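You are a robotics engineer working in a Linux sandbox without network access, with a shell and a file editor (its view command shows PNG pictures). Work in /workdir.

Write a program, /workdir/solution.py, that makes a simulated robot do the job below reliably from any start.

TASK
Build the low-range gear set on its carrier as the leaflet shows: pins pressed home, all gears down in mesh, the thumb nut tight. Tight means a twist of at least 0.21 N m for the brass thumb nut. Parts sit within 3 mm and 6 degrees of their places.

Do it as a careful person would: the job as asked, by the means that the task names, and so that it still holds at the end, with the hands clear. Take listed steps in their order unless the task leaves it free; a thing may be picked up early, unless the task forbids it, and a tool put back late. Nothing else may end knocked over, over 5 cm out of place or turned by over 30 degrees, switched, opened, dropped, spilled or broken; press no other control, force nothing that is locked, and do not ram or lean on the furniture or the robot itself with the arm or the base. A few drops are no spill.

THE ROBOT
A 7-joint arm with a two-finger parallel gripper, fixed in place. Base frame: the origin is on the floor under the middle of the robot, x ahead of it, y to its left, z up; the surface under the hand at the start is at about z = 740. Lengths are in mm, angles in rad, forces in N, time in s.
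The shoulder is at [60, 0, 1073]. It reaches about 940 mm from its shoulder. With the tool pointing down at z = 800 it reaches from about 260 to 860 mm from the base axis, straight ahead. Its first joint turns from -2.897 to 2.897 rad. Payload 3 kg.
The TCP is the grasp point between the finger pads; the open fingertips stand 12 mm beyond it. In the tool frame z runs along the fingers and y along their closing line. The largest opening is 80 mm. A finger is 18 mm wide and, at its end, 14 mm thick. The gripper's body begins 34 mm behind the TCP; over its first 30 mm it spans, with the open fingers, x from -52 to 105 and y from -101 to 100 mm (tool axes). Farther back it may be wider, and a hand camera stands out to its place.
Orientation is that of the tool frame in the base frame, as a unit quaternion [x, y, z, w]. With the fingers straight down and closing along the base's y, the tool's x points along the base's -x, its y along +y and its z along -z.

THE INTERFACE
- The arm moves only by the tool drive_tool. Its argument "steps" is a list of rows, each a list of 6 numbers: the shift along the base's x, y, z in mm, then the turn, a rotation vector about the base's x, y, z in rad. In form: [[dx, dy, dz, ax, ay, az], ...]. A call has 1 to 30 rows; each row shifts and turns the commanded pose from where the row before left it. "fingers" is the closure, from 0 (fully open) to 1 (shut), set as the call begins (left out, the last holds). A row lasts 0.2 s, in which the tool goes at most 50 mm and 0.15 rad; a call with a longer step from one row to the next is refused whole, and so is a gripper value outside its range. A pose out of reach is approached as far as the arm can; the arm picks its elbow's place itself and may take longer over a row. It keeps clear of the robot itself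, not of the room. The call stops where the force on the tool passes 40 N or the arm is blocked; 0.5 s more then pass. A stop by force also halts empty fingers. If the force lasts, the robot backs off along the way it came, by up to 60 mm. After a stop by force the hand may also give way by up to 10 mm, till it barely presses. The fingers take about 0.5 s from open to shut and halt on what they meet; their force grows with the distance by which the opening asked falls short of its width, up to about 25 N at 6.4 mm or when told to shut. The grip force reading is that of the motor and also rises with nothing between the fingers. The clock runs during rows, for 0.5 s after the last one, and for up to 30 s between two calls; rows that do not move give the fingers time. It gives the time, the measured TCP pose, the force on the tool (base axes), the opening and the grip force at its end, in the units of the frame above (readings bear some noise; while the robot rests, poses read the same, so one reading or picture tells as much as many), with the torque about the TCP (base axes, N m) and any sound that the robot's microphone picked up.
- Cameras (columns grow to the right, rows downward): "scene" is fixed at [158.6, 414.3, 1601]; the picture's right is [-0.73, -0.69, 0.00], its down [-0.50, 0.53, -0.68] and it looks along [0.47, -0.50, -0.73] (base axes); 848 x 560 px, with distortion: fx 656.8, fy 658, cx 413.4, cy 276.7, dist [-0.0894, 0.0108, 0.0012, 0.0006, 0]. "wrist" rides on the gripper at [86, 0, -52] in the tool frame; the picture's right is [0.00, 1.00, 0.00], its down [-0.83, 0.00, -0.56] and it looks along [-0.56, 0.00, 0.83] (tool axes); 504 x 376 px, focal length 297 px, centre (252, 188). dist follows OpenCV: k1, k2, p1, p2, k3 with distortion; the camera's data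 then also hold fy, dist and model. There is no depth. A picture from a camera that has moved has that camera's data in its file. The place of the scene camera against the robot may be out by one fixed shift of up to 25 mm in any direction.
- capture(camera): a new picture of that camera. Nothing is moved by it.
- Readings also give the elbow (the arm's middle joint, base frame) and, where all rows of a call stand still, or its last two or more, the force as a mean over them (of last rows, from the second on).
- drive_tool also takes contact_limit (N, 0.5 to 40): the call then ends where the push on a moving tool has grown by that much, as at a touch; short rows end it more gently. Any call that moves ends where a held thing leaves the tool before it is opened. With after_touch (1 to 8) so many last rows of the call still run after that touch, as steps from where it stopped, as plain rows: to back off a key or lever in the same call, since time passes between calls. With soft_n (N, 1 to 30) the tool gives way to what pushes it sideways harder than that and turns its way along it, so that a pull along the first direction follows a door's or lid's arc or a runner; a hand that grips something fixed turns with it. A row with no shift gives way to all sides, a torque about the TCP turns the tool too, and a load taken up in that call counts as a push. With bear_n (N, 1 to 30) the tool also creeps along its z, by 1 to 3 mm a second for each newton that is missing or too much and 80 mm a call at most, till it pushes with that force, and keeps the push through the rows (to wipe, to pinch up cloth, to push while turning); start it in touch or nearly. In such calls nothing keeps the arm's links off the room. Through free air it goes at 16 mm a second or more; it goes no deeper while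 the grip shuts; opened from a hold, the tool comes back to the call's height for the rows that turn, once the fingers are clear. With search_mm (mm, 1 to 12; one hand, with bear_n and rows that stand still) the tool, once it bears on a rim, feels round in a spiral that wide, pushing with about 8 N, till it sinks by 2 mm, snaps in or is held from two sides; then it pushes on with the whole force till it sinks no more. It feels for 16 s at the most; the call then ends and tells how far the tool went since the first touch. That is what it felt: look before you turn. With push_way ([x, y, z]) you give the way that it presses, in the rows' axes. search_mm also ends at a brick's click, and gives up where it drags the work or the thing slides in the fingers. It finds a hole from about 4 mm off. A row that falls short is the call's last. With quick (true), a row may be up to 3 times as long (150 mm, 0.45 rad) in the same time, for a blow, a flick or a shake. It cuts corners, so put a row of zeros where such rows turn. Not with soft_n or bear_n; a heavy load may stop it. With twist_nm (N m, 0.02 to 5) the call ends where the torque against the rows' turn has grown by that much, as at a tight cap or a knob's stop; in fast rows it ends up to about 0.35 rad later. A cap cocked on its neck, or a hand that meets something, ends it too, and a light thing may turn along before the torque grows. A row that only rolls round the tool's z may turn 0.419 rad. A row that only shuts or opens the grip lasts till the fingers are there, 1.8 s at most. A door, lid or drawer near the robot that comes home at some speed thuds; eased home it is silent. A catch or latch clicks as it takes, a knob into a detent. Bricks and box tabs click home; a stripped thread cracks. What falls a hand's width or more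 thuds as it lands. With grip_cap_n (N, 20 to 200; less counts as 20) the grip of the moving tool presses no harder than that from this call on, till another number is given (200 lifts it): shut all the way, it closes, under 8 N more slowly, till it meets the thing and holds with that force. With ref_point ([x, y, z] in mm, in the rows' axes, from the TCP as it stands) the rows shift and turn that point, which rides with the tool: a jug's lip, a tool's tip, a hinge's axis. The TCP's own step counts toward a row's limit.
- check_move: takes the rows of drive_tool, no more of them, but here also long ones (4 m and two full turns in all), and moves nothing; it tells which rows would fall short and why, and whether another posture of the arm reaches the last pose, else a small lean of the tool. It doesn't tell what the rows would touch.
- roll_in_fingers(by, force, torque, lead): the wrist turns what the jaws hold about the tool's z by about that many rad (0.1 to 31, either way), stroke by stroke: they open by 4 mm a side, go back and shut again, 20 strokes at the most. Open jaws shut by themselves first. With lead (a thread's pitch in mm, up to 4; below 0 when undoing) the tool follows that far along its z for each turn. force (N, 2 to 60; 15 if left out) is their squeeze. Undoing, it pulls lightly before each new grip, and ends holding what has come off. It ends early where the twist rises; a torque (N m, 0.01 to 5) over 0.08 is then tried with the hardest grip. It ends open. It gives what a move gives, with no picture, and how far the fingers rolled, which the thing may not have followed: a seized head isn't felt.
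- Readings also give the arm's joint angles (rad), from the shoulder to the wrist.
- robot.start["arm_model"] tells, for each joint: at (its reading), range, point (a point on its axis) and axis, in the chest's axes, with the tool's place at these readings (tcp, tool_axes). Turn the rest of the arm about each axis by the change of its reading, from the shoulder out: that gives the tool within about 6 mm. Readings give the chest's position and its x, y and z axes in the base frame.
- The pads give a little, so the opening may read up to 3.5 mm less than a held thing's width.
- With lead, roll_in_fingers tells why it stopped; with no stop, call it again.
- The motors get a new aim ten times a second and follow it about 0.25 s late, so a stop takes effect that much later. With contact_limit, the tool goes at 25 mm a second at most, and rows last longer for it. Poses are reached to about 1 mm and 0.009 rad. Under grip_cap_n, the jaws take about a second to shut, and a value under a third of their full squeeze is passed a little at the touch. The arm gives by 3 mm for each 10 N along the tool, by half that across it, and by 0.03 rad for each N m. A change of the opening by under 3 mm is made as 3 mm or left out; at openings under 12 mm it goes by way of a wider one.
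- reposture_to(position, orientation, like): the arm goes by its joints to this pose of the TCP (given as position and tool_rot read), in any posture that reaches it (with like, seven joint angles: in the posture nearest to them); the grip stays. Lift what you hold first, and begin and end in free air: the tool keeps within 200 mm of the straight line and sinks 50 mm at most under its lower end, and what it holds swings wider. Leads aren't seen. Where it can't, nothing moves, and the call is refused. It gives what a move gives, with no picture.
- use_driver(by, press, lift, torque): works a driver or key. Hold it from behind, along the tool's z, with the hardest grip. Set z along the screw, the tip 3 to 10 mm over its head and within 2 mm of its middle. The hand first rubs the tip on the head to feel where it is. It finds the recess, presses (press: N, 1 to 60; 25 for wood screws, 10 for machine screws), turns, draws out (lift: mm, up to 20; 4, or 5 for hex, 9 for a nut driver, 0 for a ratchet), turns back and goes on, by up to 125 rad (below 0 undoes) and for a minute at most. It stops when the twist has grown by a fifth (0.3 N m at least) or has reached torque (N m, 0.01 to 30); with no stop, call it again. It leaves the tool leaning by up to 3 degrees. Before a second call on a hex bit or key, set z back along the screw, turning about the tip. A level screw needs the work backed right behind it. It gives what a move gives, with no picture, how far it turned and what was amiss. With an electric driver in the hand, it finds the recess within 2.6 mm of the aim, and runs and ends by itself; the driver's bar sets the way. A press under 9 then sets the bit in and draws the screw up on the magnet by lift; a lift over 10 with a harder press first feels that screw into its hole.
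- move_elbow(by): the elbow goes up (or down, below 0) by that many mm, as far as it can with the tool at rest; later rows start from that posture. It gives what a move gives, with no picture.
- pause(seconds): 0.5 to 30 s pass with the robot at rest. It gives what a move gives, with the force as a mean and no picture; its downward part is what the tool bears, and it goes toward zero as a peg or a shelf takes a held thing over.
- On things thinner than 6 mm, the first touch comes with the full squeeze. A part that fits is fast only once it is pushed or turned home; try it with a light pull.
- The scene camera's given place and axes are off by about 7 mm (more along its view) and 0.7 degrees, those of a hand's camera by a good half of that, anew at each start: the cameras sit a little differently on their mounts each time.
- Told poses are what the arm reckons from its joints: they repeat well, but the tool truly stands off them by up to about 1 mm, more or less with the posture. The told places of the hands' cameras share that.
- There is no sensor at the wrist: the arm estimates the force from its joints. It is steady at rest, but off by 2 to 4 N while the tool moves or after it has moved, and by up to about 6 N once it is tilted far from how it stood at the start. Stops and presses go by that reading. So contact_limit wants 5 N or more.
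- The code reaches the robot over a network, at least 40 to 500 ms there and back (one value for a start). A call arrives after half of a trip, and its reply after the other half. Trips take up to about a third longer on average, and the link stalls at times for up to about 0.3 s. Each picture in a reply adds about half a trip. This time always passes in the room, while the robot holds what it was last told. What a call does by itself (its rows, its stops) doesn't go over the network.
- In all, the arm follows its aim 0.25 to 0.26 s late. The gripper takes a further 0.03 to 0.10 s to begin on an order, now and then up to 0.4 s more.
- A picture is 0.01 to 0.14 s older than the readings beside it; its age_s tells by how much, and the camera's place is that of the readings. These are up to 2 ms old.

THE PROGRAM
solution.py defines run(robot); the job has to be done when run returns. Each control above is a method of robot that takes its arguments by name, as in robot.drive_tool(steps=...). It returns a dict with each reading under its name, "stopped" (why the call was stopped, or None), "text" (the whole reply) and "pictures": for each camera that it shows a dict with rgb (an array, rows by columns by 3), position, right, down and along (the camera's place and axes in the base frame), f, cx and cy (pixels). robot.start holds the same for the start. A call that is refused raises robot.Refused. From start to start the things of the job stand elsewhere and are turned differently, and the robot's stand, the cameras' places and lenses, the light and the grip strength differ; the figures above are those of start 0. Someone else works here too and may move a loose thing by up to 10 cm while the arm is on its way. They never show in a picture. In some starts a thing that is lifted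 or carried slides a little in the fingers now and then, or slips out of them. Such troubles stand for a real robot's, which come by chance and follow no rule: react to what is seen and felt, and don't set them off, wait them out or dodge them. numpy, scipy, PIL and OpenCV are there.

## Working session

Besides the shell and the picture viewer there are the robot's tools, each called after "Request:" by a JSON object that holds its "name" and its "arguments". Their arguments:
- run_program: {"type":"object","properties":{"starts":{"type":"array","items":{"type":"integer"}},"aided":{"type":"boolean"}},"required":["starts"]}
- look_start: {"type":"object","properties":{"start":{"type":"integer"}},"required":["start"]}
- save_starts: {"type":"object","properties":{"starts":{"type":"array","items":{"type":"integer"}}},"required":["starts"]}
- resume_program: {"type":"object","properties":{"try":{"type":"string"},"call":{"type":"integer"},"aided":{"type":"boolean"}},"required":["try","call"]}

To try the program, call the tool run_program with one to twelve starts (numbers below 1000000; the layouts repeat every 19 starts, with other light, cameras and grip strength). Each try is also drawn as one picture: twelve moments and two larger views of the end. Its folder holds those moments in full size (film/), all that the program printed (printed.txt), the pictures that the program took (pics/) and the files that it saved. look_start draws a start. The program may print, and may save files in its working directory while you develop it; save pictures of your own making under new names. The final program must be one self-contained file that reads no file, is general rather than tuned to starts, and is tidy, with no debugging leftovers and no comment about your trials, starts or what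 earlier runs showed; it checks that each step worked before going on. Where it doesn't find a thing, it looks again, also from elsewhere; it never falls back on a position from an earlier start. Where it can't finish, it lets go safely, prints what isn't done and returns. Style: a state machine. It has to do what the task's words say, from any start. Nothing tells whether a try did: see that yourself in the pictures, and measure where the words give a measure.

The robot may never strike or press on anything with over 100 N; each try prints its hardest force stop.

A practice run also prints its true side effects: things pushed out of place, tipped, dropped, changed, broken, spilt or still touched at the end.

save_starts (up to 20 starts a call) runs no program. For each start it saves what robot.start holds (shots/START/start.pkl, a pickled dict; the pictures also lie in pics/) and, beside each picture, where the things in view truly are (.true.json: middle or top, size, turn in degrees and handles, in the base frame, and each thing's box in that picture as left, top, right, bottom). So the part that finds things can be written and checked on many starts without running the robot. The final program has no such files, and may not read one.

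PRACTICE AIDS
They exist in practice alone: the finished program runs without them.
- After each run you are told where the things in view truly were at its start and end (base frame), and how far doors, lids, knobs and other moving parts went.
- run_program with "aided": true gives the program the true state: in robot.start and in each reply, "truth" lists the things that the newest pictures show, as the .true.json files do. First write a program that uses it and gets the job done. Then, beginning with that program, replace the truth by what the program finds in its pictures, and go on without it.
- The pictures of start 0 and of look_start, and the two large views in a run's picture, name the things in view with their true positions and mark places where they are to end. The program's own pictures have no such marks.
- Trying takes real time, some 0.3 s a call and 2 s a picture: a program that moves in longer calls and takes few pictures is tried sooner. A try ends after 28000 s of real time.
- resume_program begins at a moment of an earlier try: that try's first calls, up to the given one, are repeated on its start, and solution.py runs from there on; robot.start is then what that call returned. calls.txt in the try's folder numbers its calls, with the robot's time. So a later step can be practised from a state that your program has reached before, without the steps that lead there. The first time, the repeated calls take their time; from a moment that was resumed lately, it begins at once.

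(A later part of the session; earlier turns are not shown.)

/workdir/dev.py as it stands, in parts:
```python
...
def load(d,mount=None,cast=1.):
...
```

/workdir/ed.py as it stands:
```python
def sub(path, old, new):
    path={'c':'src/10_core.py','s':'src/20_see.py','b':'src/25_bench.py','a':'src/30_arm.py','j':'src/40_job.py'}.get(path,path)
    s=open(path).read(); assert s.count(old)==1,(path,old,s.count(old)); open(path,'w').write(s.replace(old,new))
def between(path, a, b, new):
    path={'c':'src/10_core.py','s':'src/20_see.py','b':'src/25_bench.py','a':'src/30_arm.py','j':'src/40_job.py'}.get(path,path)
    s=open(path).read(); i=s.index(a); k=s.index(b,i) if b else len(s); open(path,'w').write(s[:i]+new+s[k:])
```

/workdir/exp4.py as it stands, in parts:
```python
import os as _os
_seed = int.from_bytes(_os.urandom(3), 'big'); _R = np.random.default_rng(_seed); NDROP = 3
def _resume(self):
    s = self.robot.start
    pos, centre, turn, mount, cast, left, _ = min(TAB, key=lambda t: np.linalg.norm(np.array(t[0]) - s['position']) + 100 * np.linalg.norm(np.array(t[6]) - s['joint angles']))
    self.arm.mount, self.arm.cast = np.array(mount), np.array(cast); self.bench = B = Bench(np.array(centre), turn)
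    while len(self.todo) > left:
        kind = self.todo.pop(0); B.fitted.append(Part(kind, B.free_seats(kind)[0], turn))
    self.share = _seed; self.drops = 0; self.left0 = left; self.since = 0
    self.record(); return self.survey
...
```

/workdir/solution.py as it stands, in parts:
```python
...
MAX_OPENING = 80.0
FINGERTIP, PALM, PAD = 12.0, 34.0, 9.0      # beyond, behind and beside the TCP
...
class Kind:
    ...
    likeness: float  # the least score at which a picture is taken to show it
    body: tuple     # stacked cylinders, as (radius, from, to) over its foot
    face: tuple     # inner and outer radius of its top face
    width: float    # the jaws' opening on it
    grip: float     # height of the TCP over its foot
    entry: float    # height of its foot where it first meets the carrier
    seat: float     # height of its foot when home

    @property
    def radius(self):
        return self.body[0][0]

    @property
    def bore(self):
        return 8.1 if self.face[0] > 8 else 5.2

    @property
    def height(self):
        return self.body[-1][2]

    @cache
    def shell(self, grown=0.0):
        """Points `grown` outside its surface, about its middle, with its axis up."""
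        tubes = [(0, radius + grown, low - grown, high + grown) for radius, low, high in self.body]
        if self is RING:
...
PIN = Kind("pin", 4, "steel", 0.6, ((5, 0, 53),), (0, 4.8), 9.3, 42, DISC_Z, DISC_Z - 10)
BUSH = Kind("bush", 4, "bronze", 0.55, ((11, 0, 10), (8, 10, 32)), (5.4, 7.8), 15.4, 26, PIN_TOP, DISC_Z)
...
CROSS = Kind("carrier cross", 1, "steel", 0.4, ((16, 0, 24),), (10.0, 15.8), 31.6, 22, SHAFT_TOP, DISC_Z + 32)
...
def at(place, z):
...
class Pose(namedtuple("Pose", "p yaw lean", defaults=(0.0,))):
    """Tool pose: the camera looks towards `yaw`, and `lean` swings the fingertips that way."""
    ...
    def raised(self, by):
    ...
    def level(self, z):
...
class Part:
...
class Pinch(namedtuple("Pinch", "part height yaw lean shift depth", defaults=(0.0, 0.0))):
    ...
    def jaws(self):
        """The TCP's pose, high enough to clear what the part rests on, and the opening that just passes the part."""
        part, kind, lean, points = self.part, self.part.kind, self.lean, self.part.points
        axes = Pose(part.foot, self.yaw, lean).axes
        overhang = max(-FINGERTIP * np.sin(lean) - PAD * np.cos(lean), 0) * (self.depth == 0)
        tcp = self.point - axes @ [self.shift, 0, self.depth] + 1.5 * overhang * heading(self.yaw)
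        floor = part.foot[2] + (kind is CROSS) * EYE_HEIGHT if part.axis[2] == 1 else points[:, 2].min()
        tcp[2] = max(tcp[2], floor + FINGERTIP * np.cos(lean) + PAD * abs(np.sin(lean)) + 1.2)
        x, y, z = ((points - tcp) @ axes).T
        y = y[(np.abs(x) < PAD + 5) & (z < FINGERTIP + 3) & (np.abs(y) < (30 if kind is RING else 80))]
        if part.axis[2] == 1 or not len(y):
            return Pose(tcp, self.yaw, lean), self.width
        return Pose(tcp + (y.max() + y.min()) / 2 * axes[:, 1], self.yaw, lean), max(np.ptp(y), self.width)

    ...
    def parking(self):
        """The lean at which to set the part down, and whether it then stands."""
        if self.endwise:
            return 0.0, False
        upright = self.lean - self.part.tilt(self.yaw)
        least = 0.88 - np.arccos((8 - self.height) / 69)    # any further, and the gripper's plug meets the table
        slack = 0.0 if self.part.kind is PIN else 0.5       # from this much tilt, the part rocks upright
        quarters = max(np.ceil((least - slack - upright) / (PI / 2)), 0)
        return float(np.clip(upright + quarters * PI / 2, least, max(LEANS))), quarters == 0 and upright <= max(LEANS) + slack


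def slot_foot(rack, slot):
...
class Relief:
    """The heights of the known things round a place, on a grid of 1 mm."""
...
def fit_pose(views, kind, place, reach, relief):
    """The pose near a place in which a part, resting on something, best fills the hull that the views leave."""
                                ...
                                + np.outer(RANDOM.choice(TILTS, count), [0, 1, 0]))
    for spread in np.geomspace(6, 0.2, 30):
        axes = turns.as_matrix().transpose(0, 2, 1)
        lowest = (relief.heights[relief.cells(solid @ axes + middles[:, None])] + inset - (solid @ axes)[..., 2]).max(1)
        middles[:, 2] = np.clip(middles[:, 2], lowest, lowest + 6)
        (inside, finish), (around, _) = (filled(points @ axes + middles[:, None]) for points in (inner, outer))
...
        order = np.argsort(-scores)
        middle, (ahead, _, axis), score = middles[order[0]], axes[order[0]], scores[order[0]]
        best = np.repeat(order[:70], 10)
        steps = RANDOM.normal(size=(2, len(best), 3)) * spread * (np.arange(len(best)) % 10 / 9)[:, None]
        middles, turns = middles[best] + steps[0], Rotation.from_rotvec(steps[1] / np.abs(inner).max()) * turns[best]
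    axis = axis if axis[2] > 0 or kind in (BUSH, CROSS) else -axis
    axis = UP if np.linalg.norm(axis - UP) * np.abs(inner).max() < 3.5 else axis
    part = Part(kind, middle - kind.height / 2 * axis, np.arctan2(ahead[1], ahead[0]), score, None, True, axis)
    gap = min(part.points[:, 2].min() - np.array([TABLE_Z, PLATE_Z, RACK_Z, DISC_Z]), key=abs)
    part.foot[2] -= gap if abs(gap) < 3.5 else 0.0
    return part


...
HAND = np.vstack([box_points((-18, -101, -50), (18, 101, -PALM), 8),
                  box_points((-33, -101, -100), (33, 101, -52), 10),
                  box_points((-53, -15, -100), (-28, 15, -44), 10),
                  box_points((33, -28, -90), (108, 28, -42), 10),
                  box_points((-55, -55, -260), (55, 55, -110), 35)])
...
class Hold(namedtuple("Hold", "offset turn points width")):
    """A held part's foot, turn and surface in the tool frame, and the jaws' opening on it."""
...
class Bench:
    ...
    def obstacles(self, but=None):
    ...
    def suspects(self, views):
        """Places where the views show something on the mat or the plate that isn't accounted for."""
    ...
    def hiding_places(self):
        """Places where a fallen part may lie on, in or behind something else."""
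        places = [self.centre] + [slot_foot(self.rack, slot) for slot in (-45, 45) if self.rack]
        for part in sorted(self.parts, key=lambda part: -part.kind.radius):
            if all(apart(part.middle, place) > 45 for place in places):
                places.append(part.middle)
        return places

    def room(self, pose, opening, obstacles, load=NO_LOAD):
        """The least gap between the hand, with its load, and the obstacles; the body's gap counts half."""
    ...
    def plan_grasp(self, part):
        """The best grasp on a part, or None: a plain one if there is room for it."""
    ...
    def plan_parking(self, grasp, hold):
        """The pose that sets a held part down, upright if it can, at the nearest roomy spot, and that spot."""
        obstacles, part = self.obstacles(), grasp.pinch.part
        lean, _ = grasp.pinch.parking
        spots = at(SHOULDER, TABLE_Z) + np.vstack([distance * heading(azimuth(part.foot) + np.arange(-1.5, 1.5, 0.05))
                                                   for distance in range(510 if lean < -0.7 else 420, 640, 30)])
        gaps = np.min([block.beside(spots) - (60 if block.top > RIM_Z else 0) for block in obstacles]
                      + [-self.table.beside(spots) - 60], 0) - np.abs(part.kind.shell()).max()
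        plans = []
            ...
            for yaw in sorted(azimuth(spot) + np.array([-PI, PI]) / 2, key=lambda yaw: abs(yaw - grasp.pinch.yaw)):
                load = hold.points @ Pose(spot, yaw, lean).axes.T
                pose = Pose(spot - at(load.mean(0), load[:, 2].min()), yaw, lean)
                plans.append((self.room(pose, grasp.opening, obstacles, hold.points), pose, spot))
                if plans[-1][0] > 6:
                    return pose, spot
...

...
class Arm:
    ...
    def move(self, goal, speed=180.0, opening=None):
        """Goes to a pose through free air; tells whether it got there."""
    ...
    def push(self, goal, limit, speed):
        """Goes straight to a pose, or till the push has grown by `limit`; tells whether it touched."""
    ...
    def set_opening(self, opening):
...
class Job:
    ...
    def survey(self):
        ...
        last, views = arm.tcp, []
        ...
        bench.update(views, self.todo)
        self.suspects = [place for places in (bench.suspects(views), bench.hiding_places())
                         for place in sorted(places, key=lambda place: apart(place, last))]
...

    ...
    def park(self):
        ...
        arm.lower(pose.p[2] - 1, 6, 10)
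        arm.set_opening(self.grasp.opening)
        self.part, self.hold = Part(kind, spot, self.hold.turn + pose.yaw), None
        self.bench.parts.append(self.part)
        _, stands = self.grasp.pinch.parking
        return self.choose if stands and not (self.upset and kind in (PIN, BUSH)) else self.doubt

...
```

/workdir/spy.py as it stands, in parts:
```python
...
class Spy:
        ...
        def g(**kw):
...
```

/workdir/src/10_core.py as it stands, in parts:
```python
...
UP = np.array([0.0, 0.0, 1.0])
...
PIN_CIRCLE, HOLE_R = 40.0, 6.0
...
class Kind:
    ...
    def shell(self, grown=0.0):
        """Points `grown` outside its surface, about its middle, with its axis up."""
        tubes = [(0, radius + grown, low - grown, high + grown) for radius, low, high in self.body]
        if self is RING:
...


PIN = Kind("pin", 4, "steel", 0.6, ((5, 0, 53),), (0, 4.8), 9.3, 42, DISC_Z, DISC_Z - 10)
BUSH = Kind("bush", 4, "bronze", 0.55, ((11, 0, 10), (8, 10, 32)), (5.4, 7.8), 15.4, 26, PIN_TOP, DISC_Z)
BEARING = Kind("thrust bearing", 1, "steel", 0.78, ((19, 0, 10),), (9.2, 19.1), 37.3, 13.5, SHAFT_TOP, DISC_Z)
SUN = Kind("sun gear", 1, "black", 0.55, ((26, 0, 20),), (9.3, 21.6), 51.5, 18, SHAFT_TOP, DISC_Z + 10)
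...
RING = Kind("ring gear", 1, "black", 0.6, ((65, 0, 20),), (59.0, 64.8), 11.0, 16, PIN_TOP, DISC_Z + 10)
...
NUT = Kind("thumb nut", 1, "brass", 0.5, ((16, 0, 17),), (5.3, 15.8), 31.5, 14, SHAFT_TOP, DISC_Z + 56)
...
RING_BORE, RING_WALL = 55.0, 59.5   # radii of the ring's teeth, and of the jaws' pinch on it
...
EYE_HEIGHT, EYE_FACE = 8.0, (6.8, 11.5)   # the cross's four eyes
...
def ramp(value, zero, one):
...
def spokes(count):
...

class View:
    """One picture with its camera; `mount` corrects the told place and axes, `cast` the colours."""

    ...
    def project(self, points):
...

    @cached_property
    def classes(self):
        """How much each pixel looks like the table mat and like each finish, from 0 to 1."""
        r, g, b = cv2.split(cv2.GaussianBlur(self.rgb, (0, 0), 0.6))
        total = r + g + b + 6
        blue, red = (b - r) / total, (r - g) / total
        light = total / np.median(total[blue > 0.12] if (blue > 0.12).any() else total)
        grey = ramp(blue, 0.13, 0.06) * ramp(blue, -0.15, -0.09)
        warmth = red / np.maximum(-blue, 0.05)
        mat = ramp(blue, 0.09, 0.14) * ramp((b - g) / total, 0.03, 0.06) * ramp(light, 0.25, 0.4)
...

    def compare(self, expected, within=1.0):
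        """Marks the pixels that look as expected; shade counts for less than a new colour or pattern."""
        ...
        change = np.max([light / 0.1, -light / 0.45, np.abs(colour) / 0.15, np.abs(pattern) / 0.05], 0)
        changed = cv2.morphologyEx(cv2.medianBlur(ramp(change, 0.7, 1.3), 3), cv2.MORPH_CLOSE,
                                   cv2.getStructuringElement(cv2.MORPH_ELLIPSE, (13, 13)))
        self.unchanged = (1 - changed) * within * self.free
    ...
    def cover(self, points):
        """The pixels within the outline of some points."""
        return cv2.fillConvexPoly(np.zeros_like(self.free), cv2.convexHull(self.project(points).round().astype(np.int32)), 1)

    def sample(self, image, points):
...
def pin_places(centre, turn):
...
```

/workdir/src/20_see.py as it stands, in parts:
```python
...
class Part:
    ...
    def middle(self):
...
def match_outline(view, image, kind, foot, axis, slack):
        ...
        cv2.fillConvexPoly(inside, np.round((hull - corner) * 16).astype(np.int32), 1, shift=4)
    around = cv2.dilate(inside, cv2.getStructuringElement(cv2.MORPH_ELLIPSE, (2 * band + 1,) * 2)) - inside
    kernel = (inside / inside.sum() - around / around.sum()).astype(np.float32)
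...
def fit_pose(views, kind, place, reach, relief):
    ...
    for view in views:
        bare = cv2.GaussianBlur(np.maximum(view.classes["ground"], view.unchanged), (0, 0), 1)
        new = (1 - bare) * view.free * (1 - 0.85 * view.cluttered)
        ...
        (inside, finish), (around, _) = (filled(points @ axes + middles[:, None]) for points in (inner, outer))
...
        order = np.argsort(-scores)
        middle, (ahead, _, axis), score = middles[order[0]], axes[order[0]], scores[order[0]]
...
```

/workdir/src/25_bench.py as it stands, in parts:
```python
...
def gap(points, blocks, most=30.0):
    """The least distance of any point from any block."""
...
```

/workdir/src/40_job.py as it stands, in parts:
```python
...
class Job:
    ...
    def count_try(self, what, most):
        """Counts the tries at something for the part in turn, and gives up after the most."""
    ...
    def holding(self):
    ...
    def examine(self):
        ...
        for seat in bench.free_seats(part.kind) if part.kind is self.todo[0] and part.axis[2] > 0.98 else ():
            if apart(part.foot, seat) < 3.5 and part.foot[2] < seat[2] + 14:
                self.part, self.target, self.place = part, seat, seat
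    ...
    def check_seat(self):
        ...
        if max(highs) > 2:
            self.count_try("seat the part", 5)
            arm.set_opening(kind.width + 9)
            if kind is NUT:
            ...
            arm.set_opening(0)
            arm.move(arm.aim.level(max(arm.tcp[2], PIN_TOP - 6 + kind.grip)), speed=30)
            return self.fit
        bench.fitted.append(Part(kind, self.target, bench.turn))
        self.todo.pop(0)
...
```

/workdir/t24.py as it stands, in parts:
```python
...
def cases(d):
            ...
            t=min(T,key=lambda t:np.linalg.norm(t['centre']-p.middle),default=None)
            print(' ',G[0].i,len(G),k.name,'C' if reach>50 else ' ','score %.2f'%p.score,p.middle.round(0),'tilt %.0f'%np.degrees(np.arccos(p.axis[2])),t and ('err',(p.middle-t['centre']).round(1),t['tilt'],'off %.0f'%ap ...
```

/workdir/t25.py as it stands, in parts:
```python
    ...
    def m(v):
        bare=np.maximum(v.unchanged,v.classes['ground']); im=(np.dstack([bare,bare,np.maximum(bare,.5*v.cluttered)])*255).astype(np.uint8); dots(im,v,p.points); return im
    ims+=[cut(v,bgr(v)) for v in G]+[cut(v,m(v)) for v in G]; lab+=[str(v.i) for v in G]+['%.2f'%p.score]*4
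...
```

```bash
cd /workdir && python3 rep.py 034 035 036
```

```text
== 034_start3
   carry nut1 DROP [-0. -0.  0.] {((0.0, -1.0, 73.0), 0)} centre [609.6  21.1 780. ]
  #42 recover nut1
  #43 survey nut1
   examine nut1 seen thumb nut [609.4  21.6 853.7] tilt 0 score 0.86 true ([610.0, 20.0, 853.0], 0)
  #69 adopt nut1
   check_seat nut1 HIGH [9.5]
   finish 0 The gear set is built.
   pops: {}
== 035_start3
   carry cross2 DROP [ -1.6 -20.9   0. ] {((6.0, -29.0, 58.0), 26)} centre [609.6  21.1 780. ]
  #43 recover cross2
  #44 survey cross2
   examine cross2 seen carrier cross [624.4 -32.7 857.3] tilt 55 score 0.20 true ([616.0, -8.0, 838.0], 26)
   examine cross2 seen carrier cross [615.7  -7.4 838.1] tilt 27 score 0.76 true ([616.0, -8.0, 838.0], 26)
  #97 park cross2
   carry cross2 RECOVERED [-1.4  0.7 -0.4] tilt 0
   carry cross2 DROP [-21.9   1.4   0. ] {((-186.0, -41.0, -28.0), 180)} centre [609.6  21.1 780. ]
  #121 recover cross2
  #122 survey cross2
   examine cross2 seen carrier cross [424.1 -19.4 752.1] tilt 180 score 0.62 true ([424.0, -20.0, 752.0], 180)
  #158 doubt cross2
   examine cross2 seen carrier cross [424.  -19.9 752. ] tilt 180 score 0.61 true ([424.0, -21.0, 752.0], 180)
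  #181 doubt cross2
   examine cross2 seen carrier cross [424.3 -20.1 752.1] tilt 180 score 0.61 true ([425.0, -21.0, 752.0], 180)
  #202 doubt cross2
   examine cross2 seen carrier cross [424.8 -20.6 752.1] tilt 180 score 0.60 true ([425.0, -21.0, 752.0], 180)
  #223 doubt cross2
   examine cross2 seen carrier cross [426.3 -21.2 752.1] tilt 180 score 0.60 true ([426.0, -22.0, 752.0], 180)
  #246 park cross2
  #251 doubt cross2
   examine cross2 seen carrier cross [ 459.6 -126.8  752.1] tilt 180 score 0.62 true ([460.0, -127.0, 752.0], 180)
  #274 park cross2
  #279 doubt cross2
   examine cross2 seen carrier cross [ 460.8 -126.   752.1] tilt 180 score 0.63 true ([461.0, -127.0, 752.0], 180)
   examine cross2 NOT RECOVERED
   pops: {}
== 036_start3
   carry ring3 DROP [2.1 9.9 0. ] {((1.0, 6.0, 32.0), 11)} centre [609.6  21.1 780. ]
  #42 recover ring3
  #43 survey ring3
   examine ring3 seen ring gear [642.9  60.9 847.1] tilt 52 score 0.14 true ([611.0, 27.0, 812.0], 11)
   examine ring3 seen ring gear [607.6 -40.5 791.8] tilt 43 score 0.12 true ([611.0, 27.0, 812.0], 11)
   examine ring3 seen ring gear [617.   23.7 814.1] tilt 13 score 0.28 true ([611.0, 27.0, 812.0], 11)
   examine ring3 seen ring gear [610.4  28.2 812.5] tilt 12 score 0.78 true ([611.0, 27.0, 812.0], 11)
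  #132 park ring3
   carry ring3 RECOVERED [1.3 0.2 0.5] tilt 1
   carry ring3 DROP [-1.4  8.5  0. ] {((-2.0, 9.0, 32.0), 11)} centre [609.6  21.1 780. ]
  #157 recover ring3
  #158 survey ring3
   examine ring3 seen ring gear [600.5  67.9 807.6] tilt 54 score 0.16 true ([608.0, 30.0, 812.0], 11)
   examine ring3 seen ring gear [644.6 -13.8 846.4] tilt 53 score 0.14 true ([608.0, 30.0, 812.0], 11)
   examine ring3 seen ring gear [638.2  27.4 808.2] tilt 26 score 0.20 true ([608.0, 30.0, 812.0], 11)
   examine ring3 seen ring gear [608.   30.6 812.5] tilt 12 score 0.76 true ([608.0, 30.0, 812.0], 11)
  #247 park ring3
   carry ring3 RECOVERED [0.9 0.7 0.8] tilt 0
   carry ring3 DROP [-20.3   8.7   0. ] {((-17.0, 29.0, 25.0), 36)} centre [609.6  21.1 780. ]
  #272 recover ring3
  #273 survey ring3
   examine ring3 seen ring gear [588.7  53.5 812.9] tilt 45 score 0.41 true ([593.0, 50.0, 805.0], 36)
   examine ring3 seen ring gear [592.4  51.2 805.2] tilt 35 score 0.62 true ([593.0, 50.0, 805.0], 36)
  #326 park ring3
   carry ring3 RECOVERED [-1.6  0.3  0.2] tilt 0
   pops: {'pick ring': '#247'}
```

```bash
cd /workdir && python3 - <<'E'
from ed import *
sub('s','''        middle, (ahead, _, axis), score = middles[order[0]], axes[order[0]], scores[order[0]]
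''','''        middle, (ahead, _, axis), score = middles[order[0]], axes[order[0]], scores[order[0]]
''')
sub('s','''    part = Part(kind, middle - kind.height / 2 * axis, np.arctan2(ahead[1], ahead[0]), score, None, True, axis)
''','''    part = Part(kind, middle - kind.height / 2 * axis, 0.0, score, None, True, axis)
    part.turn = np.arctan2(*(ahead @ part.axes)[1::-1])
''')
sub('s','''    @property
    def points(self):
        towards = np.arctan2(self.axis[1], self.axis[0])
        turn = Rotation.from_euler("zyz", [self.turn - towards, np.arccos(self.axis[2]), towards])
        return self.middle + self.kind.shell() @ turn.as_matrix().T
''','''    @property
    def axes(self):
        towards = np.arctan2(self.axis[1], self.axis[0])
        return Rotation.from_euler("zyz", [self.turn - towards, np.arccos(self.axis[2]), towards]).as_matrix()

    @property
    def points(self):
        return self.middle + self.kind.shell() @ self.axes.T
''')
sub('s','np.abs(x) < PAD + 5','np.abs(x) < PAD + 2')
sub('s','''        quarters = max(''','''        if self.part.kind is CROSS and self.part.axis[2] < 0:
            least, slack = -1.57, 1.2                       # stood on two arms, it topples onto its foot
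        quarters = max(''')
sub('b','''                load = hold.points @ Pose(spot, yaw, lean).axes.T
                pose = Pose(spot - at(load.mean(0), load[:, 2].min()), yaw, lean)
''','''                load, hand = (points @ Pose(spot, yaw, lean).axes.T for points in (hold.points, HAND))
                pose = Pose(spot - at(load.mean(0), min(load[:, 2].min(), hand[:, 2].min() - 4)), yaw, lean)
''')
sub('b','''                plans.append((self.room(pose, grasp.opening, obstacles, hold.points), pose, spot))
''','''                plans.append((self.room(pose.raised(3), grasp.opening, obstacles, hold.points), pose, spot))
''')
sub('j','''        arm.set_opening(self.grasp.opening)
        self.part, self.hold = Part(''','''        arm.set_opening(MAX_OPENING if kind is CROSS else self.grasp.opening)
        if kind is CROSS:
            arm.push(pose._replace(p=pose.p - 70 * pose.axes[:, 2]), 15, 25)
        self.part, self.hold = Part(''')
sub('j','not (self.upset and kind in (PIN, BUSH))','not (self.upset and kind in (PIN, BUSH, CROSS))')
sub('b','''        places = [self.centre] + [slot_foot(self.rack, slot) for slot in (-45, 45) if self.rack]
''','''        places = [slot_foot(self.rack, slot) for slot in (-45, 45) if self.rack]
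''')
sub('b','may lie on, in or behind something else','may lie on, in or behind another loose thing')
sub('j','(bench.suspects(views), bench.hiding_places())','(bench.suspects(views) + [bench.centre], bench.hiding_places())')
sub('exp4.py',"    self.arm.mount,","    left = LEFT or left; self.arm.move(self.arm.aim.level(max(self.arm.aim.p[2], 930)))\n    self.arm.mount,")
sub('exp4.py',"NDROP = 3","NDROP = 3; LEFT = 0")
E
cat > mk4.sh <<'E'
cd /workdir; cat src/*.py spy.py exp4_tab.py exp4.py > solution.py; echo "$1" >> solution.py; python3 -c "import solution"
E
sh mk4.sh "LEFT=2; NDROP=2"; wc -l runs/035_start3/calls.txt; head -2 runs/035_start3/calls.txt
python3 - <<'E'
from t24 import *
G,B,place,reach,miss=[c for c in cases('runs/035_start3') if c[0][0].i>125][0]
p=fit_pose(G,CROSS,place,reach,Relief(B.obstacles(),place,160)); print(p); g=B.plan_grasp(p); print(g.pinch[1:],g[1:],g.pinch.parking,g.pinch.jaws())
pose=g.pinch.pose; print(B.plan_parking(g,Hold(0,0,(p.points-pose.p)@pose.axes,31)))
E
```

```text
749 runs/035_start3/calls.txt
1 3.3 s drive_tool
2 3.4 s capture
Part(kind=Kind(name='carrier cross', count=1, finish='steel', likeness=0.4, body=((16, 0, 24),), face=(10.0, 15.8), width=31.6, grip=22, entry=852.0, seat=812.0), foot=array([423.99, -19.39, 764.12]), turn=np.float64(-2.5926008057355876), score=np.float64(0.6154558281780305), slot=None, stray=True, axis=array([ 0.01, -0.  , -1.  ]))
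(22, np.float64(-0.057107602395773505), 0.42, 0.0, 0.0) (np.float64(50.08038424599527), np.float64(10.138517923967242), np.float64(6.8870328621056105)) (-1.57, np.True_) (Pose(p=array([424.14, -19.44, 755.83]), yaw=np.float64(-0.057107602395773505), lean=0.42), np.float64(32.08038424599527))
(Pose(p=array([ 539.02, -174.98,  798.91]), yaw=np.float64(-1.924021568616473), lean=-1.57), array([ 538.51, -176.42,  740.  ]))
```

Request:
{"name": "resume_program", "arguments": {"try": "035_start3", "call": 573, "aided": true}}

```text
start 3: the program ran to its end; ended at 1548 s after 295 calls; force stops 0; side effects: none; picture: runs/037_start3/film.png
truly, at the start (base frame, mm): bronze bush middle [576.0, -193.0, 756.0], turned -49.0 degrees; planet gear middle [467.0, -39.0, 750.0], turned 166.0 degrees; bronze bush middle [506.0, -169.0, 756.0], turned -87.0 degrees; planet gear middle [782.0, 26.0, 750.0], turned 82.0 degrees; bronze bush middle [634.0, -173.0, 756.0], turned -179.0 degrees; planet gear middle [496.0, -107.0, 750.0], turned 175.0 degrees; bronze bush middle [671.0, -214.0, 756.0], turned 5.0 degrees; planet gear middle [604.0, -428.0, 750.0], turned 83.0 degrees; thrust bearing middle [891.0, 288.0, 745.0], turned 71.0 degrees; sun gear middle [707.0, 198.0, 750.0], turned 130.0 degrees; ring gear middle [586.0, 191.0, 750.0], turned -91.0 degrees; carrier cross middle [636.0, 415.0, 752.0], turned 38.0 degrees; planet pin middle [757.0, -142.0, 770.0], turned -84.0 degrees; planet pin middle [762.0, -185.0, 770.0], turned -84.0 degrees; planet pin middle [767.0, -229.0, 770.0], turned -84.0 degrees; planet pin middle [771.0, -273.0, 770.0], turned -84.0 degrees
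truly, at the end (base frame, mm): bronze bush middle [638.0, -8.0, 796.0], turned -69.0 degrees; planet gear middle [638.0, -9.0, 800.0], turned 142.0 degrees; planet gear middle [638.0, 48.0, 800.0], turned 124.0 degrees; planet gear middle [581.0, 48.0, 800.0], turned -54.0 degrees; bronze bush middle [581.0, 48.0, 796.0], turned 158.0 degrees; planet gear middle [582.0, -8.0, 800.0], turned -38.0 degrees; thrust bearing middle [610.0, 20.0, 785.0], turned 91.0 degrees; sun gear middle [610.0, 20.0, 800.0], turned -164.0 degrees; ring gear middle [609.0, 19.0, 800.0], turned -26.0 degrees; carrier cross middle [609.0, 20.0, 824.0], turned 90.0 degrees; planet pin middle [638.0, 48.0, 796.0], turned -31.0 degrees; planet pin middle [582.0, 48.0, 796.0], turned 80.0 degrees; planet pin middle [582.0, -8.0, 796.0], turned 146.0 degrees; planet pin middle [638.0, -8.0, 796.0], turned -96.0 degrees; brass thumb nut middle [433.0, 212.0, 748.0], turned -49.0 degrees; leaflet middle [929.0, 19.0, 873.0], turned -90.0 degrees
```

```bash
cd /workdir && python3 rep.py 037
```

```text
== 037_start3
   examine cross2 seen carrier cross [674.2  42.4 852.5] tilt 84 score 0.01 true ([424.0, -20.0, 752.0], 180)
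   examine cross2 seen carrier cross [424.  -19.1 752.2] tilt 179 score 0.50 true ([424.0, -20.0, 752.0], 180)
  #62 park cross2
  #72 doubt cross2
   examine cross2 seen carrier cross [ 525.3 -215.8  752. ] tilt 0 score 0.70 true ([525.0, -217.0, 752.0], 0)
   carry cross2 DROP [21.6 22.   0. ] {((108.0, 92.0, -21.0), 10)} centre [608.5  20.2 780. ]
  #106 recover cross2
  #107 survey cross2
   examine cross2 seen carrier cross [688.4  94.  783.4] tilt 53 score 0.28 true ([717.0, 112.0, 759.0], 10)
   examine cross2 seen carrier cross [717.4 113.8 760.2] tilt 12 score 0.59 true ([717.0, 112.0, 759.0], 10)
  #161 park cross2
  #167 doubt cross2
   examine cross2 seen carrier cross [648.8 228.5 752. ] tilt 0 score 0.72 true ([648.0, 227.0, 752.0], 0)
   carry cross2 RECOVERED [ 1.7 -0.  -0.5] tilt 0
   carry cross2 DROP [-0.1 10.   0. ] {((1.0, -0.0, 55.0), 0)} centre [608.5  20.2 780. ]
  #202 recover cross2
  #203 survey cross2
   examine cross2 seen carrier cross [610.6  21.  835.8] tilt 0 score 0.72 true ([610.0, 20.0, 835.0], 0)
  #229 adopt cross2
   check_seat cross2 HIGH [11.2]
   check_seat cross2 HIGH [11.]
  #251 recover cross2
  #251 park cross2
  #257 doubt cross2
   examine cross2 seen carrier cross [648.1 229.1 752. ] tilt 0 score 0.70 true ([648.0, 228.0, 752.0], 0)
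   carry cross2 RECOVERED [ 0.6 -0.1 -0.2] tilt 0
   pops: {}
```

```bash
cd /workdir && python3 - <<'E'
from ed import *
sub('j','part.foot[2] < seat[2] + 14:','part.foot[2] < seat[2] + (14 if part.kind in (PIN, NUT) else 4):')
sub('j','''            self.count_try("seat the part", 5)
''','''            tries = self.count_try("seat the part", 11)
''')
sub('j','''PIN_TOP - 6 + kind.grip)), speed=30)
            return self.fit
''','''PIN_TOP - 6 + kind.grip)), speed=30)
            return self.fit if tries % 3 and self.holding() else self.recover
''')
between('c','''        tubes = [(0, radius + grown''','''

PIN = Kind''','''        tubes = [(0 * UP, radius + grown, low - grown, high + grown) for radius, low, high in self.body]
        if self is RING:
            tubes.append((0 * UP, RING_BORE - grown, -grown, self.height + grown))
        if self is CROSS:
            tubes += [(eye, EYE_FACE[1] + grown, -grown, EYE_HEIGHT + grown) for eye in pin_places(0, 0)]
        points = np.vstack([centre + radius * spokes(12 if radius < 30 else 36) + z * UP
                            for centre, radius, low, high in tubes
                            for z in np.linspace(low, high, 2 + int((high - low) / 12))])
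        if self is CROSS and grown > 0:
            in_arms = np.abs(np.abs(points[:, 0]) - np.abs(points[:, 1])) < 13
            points = points[~in_arms | (points[:, 2] > 18) | (np.hypot(*points.T[:2]) > PIN_CIRCLE)]
        return points - self.height / 2 * UP
''')
E
python3 t24.py 037_start3 | sed "s/('err', array(//; s/'//g" | cut -c1-100; sh mk4.sh
```

```text
037_start3
  32 4 carrier cross C score 0.02 [612. -14. 888.] tilt 94 [188.1,   5.5, 135.6]), 180, off 189) 2.9
  43 4 carrier cross   score 0.54 [424. -19. 752.] tilt 179 [-0.1,  0.9,  0.2]), 180, off 6) 2.9s
  76 4 carrier cross   score 0.77 [ 525. -216.  752.] tilt 0 [0.4, 1.3, 0. ]), 0, off 18) 2.9s
  129 4 carrier cross C score 0.31 [697.  93. 780.] tilt 90 [-20.2, -19.5,  21.1]), 10, off 142) 3.4
  140 4 carrier cross   score 0.66 [717. 114. 760.] tilt 12 [0.4, 1.8, 1.1]), 10, off 2) 2.9s
  171 4 carrier cross   score 0.78 [649. 229. 752.] tilt 0 [0.8, 1.6, 0. ]), 0, off 1) 2.9s
  223 4 carrier cross C score 0.83 [611.  21. 836.] tilt 0 [0.6, 1. , 0.7]), 0, off 1) 3.1s
  261 4 carrier cross   score 0.76 [648. 229. 752.] tilt 0 [0.1, 1.1, 0. ]), 0, off 1) 2.9s
```

Request:
{"name": "resume_program", "arguments": {"try": "029_start12", "call": 110, "aided": true}}

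```text
start 12: the program ran to its end; ended at 662 s after 211 calls; force stops 1, the hardest at 40 N; side effects: none; picture: runs/038_start12/film.png
truly, at the start (base frame, mm): bronze bush middle [651.0, -178.0, 756.0], turned 131.0 degrees; planet gear middle [778.0, -295.0, 750.0], turned -78.0 degrees; bronze bush middle [666.0, -70.0, 756.0], turned 165.0 degrees; planet gear middle [562.0, -118.0, 750.0], turned -7.0 degrees; bronze bush middle [619.0, -35.0, 756.0], turned -34.0 degrees; planet gear middle [867.0, -200.0, 750.0], turned -26.0 degrees; bronze bush middle [551.0, -15.0, 756.0], turned -5.0 degrees; planet gear middle [790.0, -198.0, 750.0], turned -50.0 degrees; thrust bearing middle [757.0, 22.0, 745.0], turned 12.0 degrees; sun gear middle [763.0, 173.0, 750.0], turned -53.0 degrees; ring gear middle [569.0, 289.0, 750.0], turned -2.0 degrees; carrier cross middle [534.0, 440.0, 752.0], turned 17.0 degrees; planet pin middle [720.0, -39.0, 770.0], turned -90.0 degrees; planet pin middle [720.0, -83.0, 770.0], turned -90.0 degrees; planet pin middle [720.0, -127.0, 770.0], turned -90.0 degrees; planet pin middle [720.0, -171.0, 770.0], turned -90.0 degrees
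truly, at the end (base frame, mm): bronze bush middle [651.0, -178.0, 756.0], turned 131.0 degrees; planet gear middle [778.0, -295.0, 750.0], turned -78.0 degrees; bronze bush middle [666.0, -70.0, 756.0], turned 165.0 degrees; planet gear middle [562.0, -118.0, 750.0], turned -7.0 degrees; bronze bush middle [619.0, -35.0, 756.0], turned -34.0 degrees; planet gear middle [867.0, -200.0, 750.0], turned -26.0 degrees; bronze bush middle [551.0, -15.0, 756.0], turned -5.0 degrees; planet gear middle [790.0, -198.0, 750.0], turned -50.0 degrees; thrust bearing middle [757.0, 22.0, 745.0], turned 12.0 degrees; sun gear middle [763.0, 173.0, 750.0], turned -53.0 degrees; ring gear middle [569.0, 289.0, 750.0], turned -2.0 degrees; carrier cross middle [534.0, 440.0, 752.0], turned 17.0 degrees; planet pin middle [435.0, 345.0, 766.0], turned 49.0 degrees; planet pin middle [582.0, 92.0, 796.0], turned 153.0 degrees; planet pin middle [638.0, 92.0, 796.0], turned -95.0 degrees; brass thumb nut middle [777.0, 296.0, 748.0], turned 29.0 degrees
```

Request:
{"name": "resume_program", "arguments": {"try": "029_start5", "call": 229, "aided": true}}

```text
start 5: the program ran to its end; ended at 1203 s after 336 calls; force stops 0; side effects: none; picture: runs/039_start5/film.png
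truly, at the start (base frame, mm): bronze bush middle [341.0, 432.0, 756.0], turned -9.0 degrees; planet gear middle [477.0, 194.0, 750.0], turned 164.0 degrees; bronze bush middle [427.0, 314.0, 756.0], turned 107.0 degrees; planet gear middle [822.0, 412.0, 750.0], turned -57.0 degrees; bronze bush middle [570.0, 352.0, 756.0], turned 12.0 degrees; planet gear middle [756.0, 511.0, 750.0], turned 7.0 degrees; bronze bush middle [565.0, 246.0, 756.0], turned 161.0 degrees; planet gear middle [840.0, 268.0, 750.0], turned -157.0 degrees; thrust bearing middle [427.0, 658.0, 745.0], turned -108.0 degrees; sun gear middle [510.0, 620.0, 750.0], turned -129.0 degrees; ring gear middle [244.0, 548.0, 750.0], turned -165.0 degrees; carrier cross middle [119.0, 791.0, 752.0], turned -102.0 degrees; planet pin middle [654.0, 422.0, 770.0], turned -42.0 degrees; planet pin middle [687.0, 393.0, 770.0], turned -42.0 degrees; planet pin middle [719.0, 363.0, 770.0], turned -42.0 degrees; planet pin middle [752.0, 334.0, 770.0], turned -42.0 degrees
truly, at the end (base frame, mm): bronze bush middle [453.0, 521.0, 796.0], turned 30.0 degrees; planet gear middle [477.0, 194.0, 750.0], turned 164.0 degrees; bronze bush middle [412.0, 481.0, 796.0], turned -114.0 degrees; bronze bush middle [453.0, 441.0, 796.0], turned -111.0 degrees; planet gear middle [756.0, 511.0, 750.0], turned 7.0 degrees; bronze bush middle [493.0, 481.0, 796.0], turned 134.0 degrees; thrust bearing middle [453.0, 481.0, 785.0], turned 142.0 degrees; sun gear middle [510.0, 620.0, 750.0], turned -129.0 degrees; ring gear middle [244.0, 548.0, 750.0], turned -165.0 degrees; carrier cross middle [119.0, 791.0, 752.0], turned -102.0 degrees; planet pin middle [453.0, 521.0, 796.0], turned 14.0 degrees; planet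 pin middle [413.0, 481.0, 796.0], turned 126.0 degrees; planet pin middle [453.0, 441.0, 796.0], turned -172.0 degrees; planet pin middle [493.0, 481.0, 796.0], turned -53.0 degrees; brass thumb nut middle [269.0, 793.0, 748.0], turned -114.0 degrees; leaflet middle [619.0, 736.0, 873.0], turned -45.0 degrees
```

Request:
{"name": "resume_program", "arguments": {"try": "029_start5", "call": 253, "aided": true}}

```text
start 5: the program ran to its end; ended at 1077 s after 260 calls; force stops 0; side effects: none; picture: runs/040_start5/film.png
truly, at the start (base frame, mm): bronze bush middle [341.0, 432.0, 756.0], turned -9.0 degrees; planet gear middle [477.0, 194.0, 750.0], turned 164.0 degrees; bronze bush middle [427.0, 314.0, 756.0], turned 107.0 degrees; planet gear middle [822.0, 412.0, 750.0], turned -57.0 degrees; bronze bush middle [570.0, 352.0, 756.0], turned 12.0 degrees; planet gear middle [756.0, 511.0, 750.0], turned 7.0 degrees; bronze bush middle [565.0, 246.0, 756.0], turned 161.0 degrees; planet gear middle [840.0, 268.0, 750.0], turned -157.0 degrees; thrust bearing middle [427.0, 658.0, 745.0], turned -108.0 degrees; sun gear middle [510.0, 620.0, 750.0], turned -129.0 degrees; ring gear middle [244.0, 548.0, 750.0], turned -165.0 degrees; carrier cross middle [119.0, 791.0, 752.0], turned -102.0 degrees; planet pin middle [654.0, 422.0, 770.0], turned -42.0 degrees; planet pin middle [687.0, 393.0, 770.0], turned -42.0 degrees; planet pin middle [719.0, 363.0, 770.0], turned -42.0 degrees; planet pin middle [752.0, 334.0, 770.0], turned -42.0 degrees
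truly, at the end (base frame, mm): bronze bush middle [452.0, 521.0, 796.0], turned 26.0 degrees; planet gear middle [477.0, 194.0, 750.0], turned 164.0 degrees; bronze bush middle [413.0, 480.0, 796.0], turned -113.0 degrees; bronze bush middle [453.0, 441.0, 796.0], turned -111.0 degrees; planet gear middle [756.0, 511.0, 750.0], turned 7.0 degrees; bronze bush middle [493.0, 481.0, 796.0], turned 134.0 degrees; thrust bearing middle [453.0, 480.0, 785.0], turned -30.0 degrees; sun gear middle [453.0, 481.0, 800.0], turned 88.0 degrees; ring gear middle [244.0, 548.0, 750.0], turned -165.0 degrees; carrier cross middle [119.0, 791.0, 752.0], turned -102.0 degrees; planet pin middle [453.0, 521.0, 796.0], turned 14.0 degrees; planet pin middle [413.0, 481.0, 796.0], turned 126.0 degrees; planet pin middle [453.0, 441.0, 796.0], turned -172.0 degrees; planet pin middle [493.0, 481.0, 796.0], turned -53.0 degrees; brass thumb nut middle [269.0, 793.0, 748.0], turned -114.0 degrees; pin holder middle [703.0, 378.0, 750.0], turned -42.0 degrees
```

```bash
cd /workdir && python3 rep.py 038 039 040
```

```text
== 038_start12
   carry pin14 DROP [ 20.4 -15.6   0. ] {((-40.0, 97.0, -35.0), 90)} centre [610.8 119.4 780. ]
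  #43 recover pin14
  #44 survey pin14
   examine pin14 seen pin [572.9 216.3 745. ] tilt 90 score 0.77 true ([571.0, 216.0, 745.0], 90)
  #76 doubt pin14
   examine pin14 seen pin [572.9 216.6 745.6] tilt 89 score 0.82 true ([571.0, 216.0, 745.0], 90)
  #99 park pin14
  #104 doubt pin14
   examine pin14 seen pin [451.1 158.5 745.2] tilt 89 score 0.91 true ([450.0, 159.0, 745.0], 90)
   pick pin14 #127  [439.7 147.9 781.2] [-4.3 -1.3 0.9] 0.0 the held thing left the tool;
   pick pin14 FELL [([448.0, 155.0, 745.0], 90)] from [471.5 175.3 744.9] centre [610.8 119.4 780. ]
  #128 recover pin14
  #129 survey pin14
   examine pin14 seen pin [449.4 154.1 745.3] tilt 89 score 0.90 true ([448.0, 155.0, 745.0], 90)
  #170 park pin14
  #177 doubt pin14
   examine pin14 seen pin [433.8 343.3 766.5] tilt 0 score 0.18 true ([435.0, 345.0, 766.0], 180)
  #195 survey pin14
   survey pin14 NOT RECOVERED
   pops: {}
== 039_start5
   carry bearing9 DROP [-25.7   1.2   0. ] {((-16.0, -13.0, 19.0), 90)} centre [452.6 480.1 780. ]
  #44 recover bearing9
  #45 survey bearing9
   examine bearing9 seen thrust bearing [438.3 466.4 799. ] tilt 90 score 0.94 true ([437.0, 467.0, 799.0], 90)
  #82 park bearing9
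  #87 doubt bearing9
   examine bearing9 seen thrust bearing [359.  327.9 759.2] tilt 87 score 0.44 true ([358.0, 329.0, 759.0], 90)
  #103 survey bearing9
   examine bearing9 seen thrust bearing [358.9 327.8 759.2] tilt 87 score 0.46 true ([358.0, 329.0, 759.0], 90)
  #143 park bearing9
   carry bearing9 RECOVERED [ 0.1  0.3 -0.2] tilt 0
   carry bearing9 DROP [0. 0. 0.] {((0.0, 1.0, 5.0), 0)} centre [452.6 480.1 780. ]
  #170 recover bearing9
  #171 survey bearing9
   examine bearing9 seen thrust bearing [455.1 482.1 785. ] tilt 0 score 0.28 true ([453.0, 481.0, 785.0], 0)
   examine bearing9 seen thrust bearing [563.7 649.4 774.1] tilt 90 score 0.22 true ([453.0, 481.0, 785.0], 0)
   examine bearing9 seen thrust bearing [208.3 527.4 760. ] tilt 20 score 0.06 true ([453.0, 481.0, 785.0], 0)
   examine bearing9 seen thrust bearing [685.9 392.6 778.5] tilt 89 score 0.23 true ([453.0, 481.0, 785.0], 0)
   examine bearing9 seen thrust bearing [470.3 189.3 778.9] tilt 90 score 0.07 true ([453.0, 481.0, 785.0], 0)
   examine bearing9 seen thrust bearing [726.9 557.7 847.5] tilt 76 score 0.48 true ([453.0, 481.0, 785.0], 0)
  #289 doubt bearing9
   examine bearing9 seen thrust bearing [776.2 569.6 886.9] tilt 44 score 0.58 true ([453.0, 481.0, 785.0], 0)
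  #306 doubt bearing9
   examine bearing9 seen thrust bearing [809.4 601.5 937.8] tilt 73 score 0.39 true ([453.0, 481.0, 785.0], 0)
  #310 survey bearing9
   examine bearing9 seen thrust bearing [455.7 481.6 785. ] tilt 0 score 0.28 true ([453.0, 481.0, 785.0], 0)
   examine bearing9 NOT RECOVERED
   pops: {}
== 040_start5
   pick sun8 #35  [510.3 620.0 783.1] [-0.7 -0.4 -1.4] 0.0 the held thing left the tool;
   pick sun8 FELL [([510.0, 620.0, 750.0], 0)] from [510.6 619.9 740. ] centre [452.6 480.1 780. ]
  #36 recover sun8
  #37 survey sun8
   carry sun8 DROP [3.5 9.6 0. ] {((97.0, 147.0, -14.0), 90)} centre [452.6 480.1 780. ]
  #71 recover sun8
  #72 survey sun8
   examine sun8 seen sun gear [471.2 496.6 871.6] tilt 88 score 0.02 true ([550.0, 627.0, 766.0], 90)
   examine sun8 seen sun gear [550.2 626.5 765.9] tilt 89 score 0.85 true ([550.0, 627.0, 766.0], 90)
  #126 park sun8
  #131 doubt sun8
   examine sun8 seen sun gear [589.6 339.1 765.8] tilt 89 score 0.97 true ([589.0, 340.0, 766.0], 90)
  #156 park sun8
   carry sun8 RECOVERED [ 1.  -0.3  0.5] tilt 0
   carry sun8 DROP [28.5 -6.   0. ] {((151.0, -171.0, -30.0), 180)} centre [452.6 480.1 780. ]
  #183 recover sun8
  #184 survey sun8
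   carry sun8 RECOVERED [ 0.7 -0.9  0.4] tilt 180
   carry sun8 DROP [-0. -0.  0.] {((0.0, 1.0, 20.0), 180)} centre [452.6 480.1 780. ]
  #221 recover sun8
  #222 survey sun8
   examine sun8 seen sun gear [453.2 479.9 801.1] tilt 0 score 0.95 true ([453.0, 481.0, 800.0], 180)
  #250 adopt sun8
   pops: {}
```

```bash
cd /workdir && python3 t25.py 038_start12:185 039_start5:95 039_start5:195
```

```text
(no output)
```

View /workdir/v/a.png

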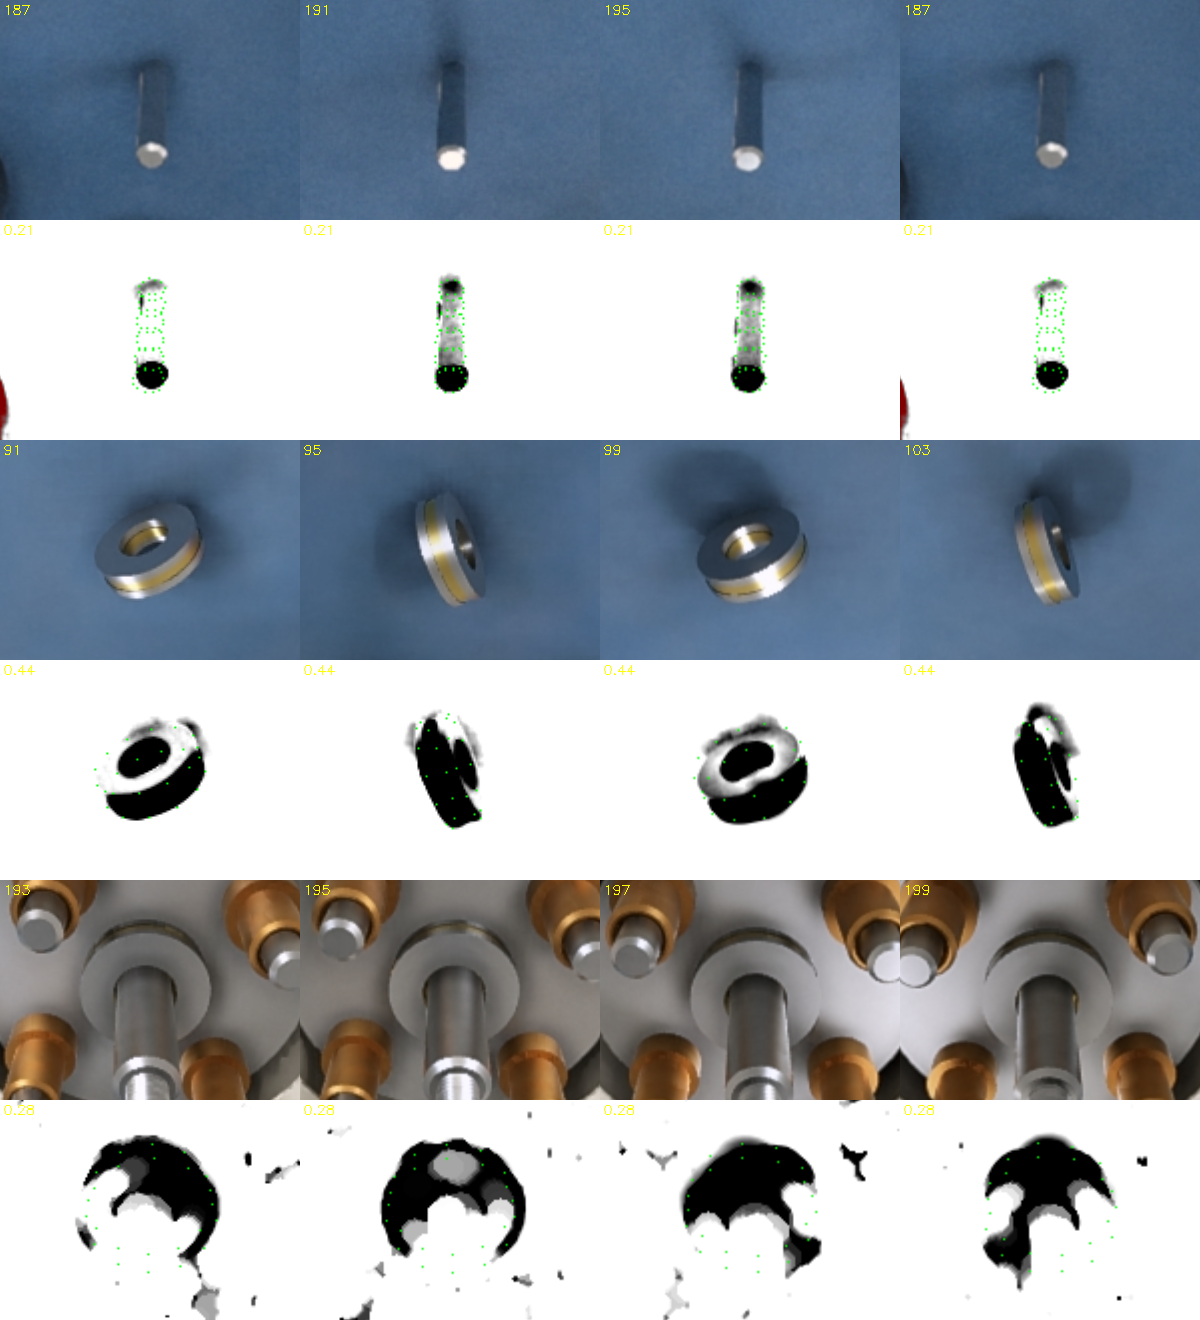

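```bash
cd /workdir && python3 - <<'E'
from ed import *
sub('c','''        return cv2.fillConvexPoly(np.zeros_like(self.free), cv2.convexHull(self.project(points).round().astype(np.int32)), 1)
''','''        points = np.linspace(points[:, None], points[None], 9).reshape(-1, 3)
        pixels = self.project(points[(points - self.place) @ self.axes[:, 2] > 5]).round().astype(np.int32)
        mask = np.zeros_like(self.free)
        return cv2.fillConvexPoly(mask, cv2.convexHull(pixels), 1) if len(pixels) else mask
''')
sub('s','''        scores = inside * (0.55 + 0.45 * ramp(finish, 0, 0.5)) - 0.6 * around - 0.01 * (middles[:, 2] - lowest)
''','''        aloft = middles[:, 2] - lowest + 100 * (lowest + (solid @ axes)[..., 2].min(1) > place[2] + reach)
        scores = inside * (0.55 + 0.45 * ramp(finish, 0, 0.5)) - 0.6 * around - 0.01 * aloft
''')
sub('c','''    def compare(self, expected, within=1.0):''','''    @cached_property
    def bare(self):
        """The ground, less what lies between sharp edges: polished steel that mirrors it."""
        light = np.log(cv2.GaussianBlur(self.rgb.mean(2), (0, 0), 0.9) + 15)
        edges = ramp(np.hypot(*np.gradient(light)), EDGE0, 1.6 * EDGE0) * self.free
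        things = cv2.morphologyEx(np.maximum(edges, self.free - self.classes["ground"]), cv2.MORPH_CLOSE, disc(17))
        return np.minimum(self.classes["ground"], 1 - cv2.erode(things, disc(5)))

    def compare(self, expected, within=1.0):''')
sub('c','''class View:''','''EDGE0 = 0.025
def disc(size):
    return cv2.getStructuringElement(cv2.MORPH_ELLIPSE, (size, size))


class View:''')
sub('c''' if False else 'c','''cv2.MORPH_CLOSE,
                                   cv2.getStructuringElement(cv2.MORPH_ELLIPSE, (13, 13)))''','cv2.MORPH_CLOSE, disc(13))')
sub('s','cv2.getStructuringElement(cv2.MORPH_ELLIPSE, (2 * band + 1,) * 2)','disc(2 * band + 1)')
sub('s','np.maximum(view.classes["ground"], view.unchanged)','np.maximum(view.bare, view.unchanged)')
sub('t25.py',"v.classes['ground']","v.bare")
between('t24.py',"            print(' ',G[0].i",None,"""            e=np.linalg.norm(p.middle-t['centre']) if t else 99; g=gap(p.points,[b for b in B.obstacles() if b is not B.plate])
            print(' ','TRUE ' if e<6 else 'near ' if e<50 else 'false',d[:3],G[0].i,len(G),k.name.split()[-1][:5],'C' if reach>50 else '-','%.2f'%p.score,'gap %.0f'%g,*(('err %.1f'%e,'tilt %.0f/%.0f'%(np.degrees(np.arccos(p.axis[2])),t['tilt'])) if e<50 else (p.middle.round(),)))
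""")
E
python3 t24.py 030_start17:0:400 031_start3:0:130 031_start3:270:400 033_start3 > o1.txt & python3 t24.py 038_start12 039_start5 037_start3:0:150 > o2.txt; wait; cat o1.txt o2.txt | grep '^ ' | sort -k1,1 -s | paste - - | column -t -s$'\t'
```

```text
bash: column: command not found
```

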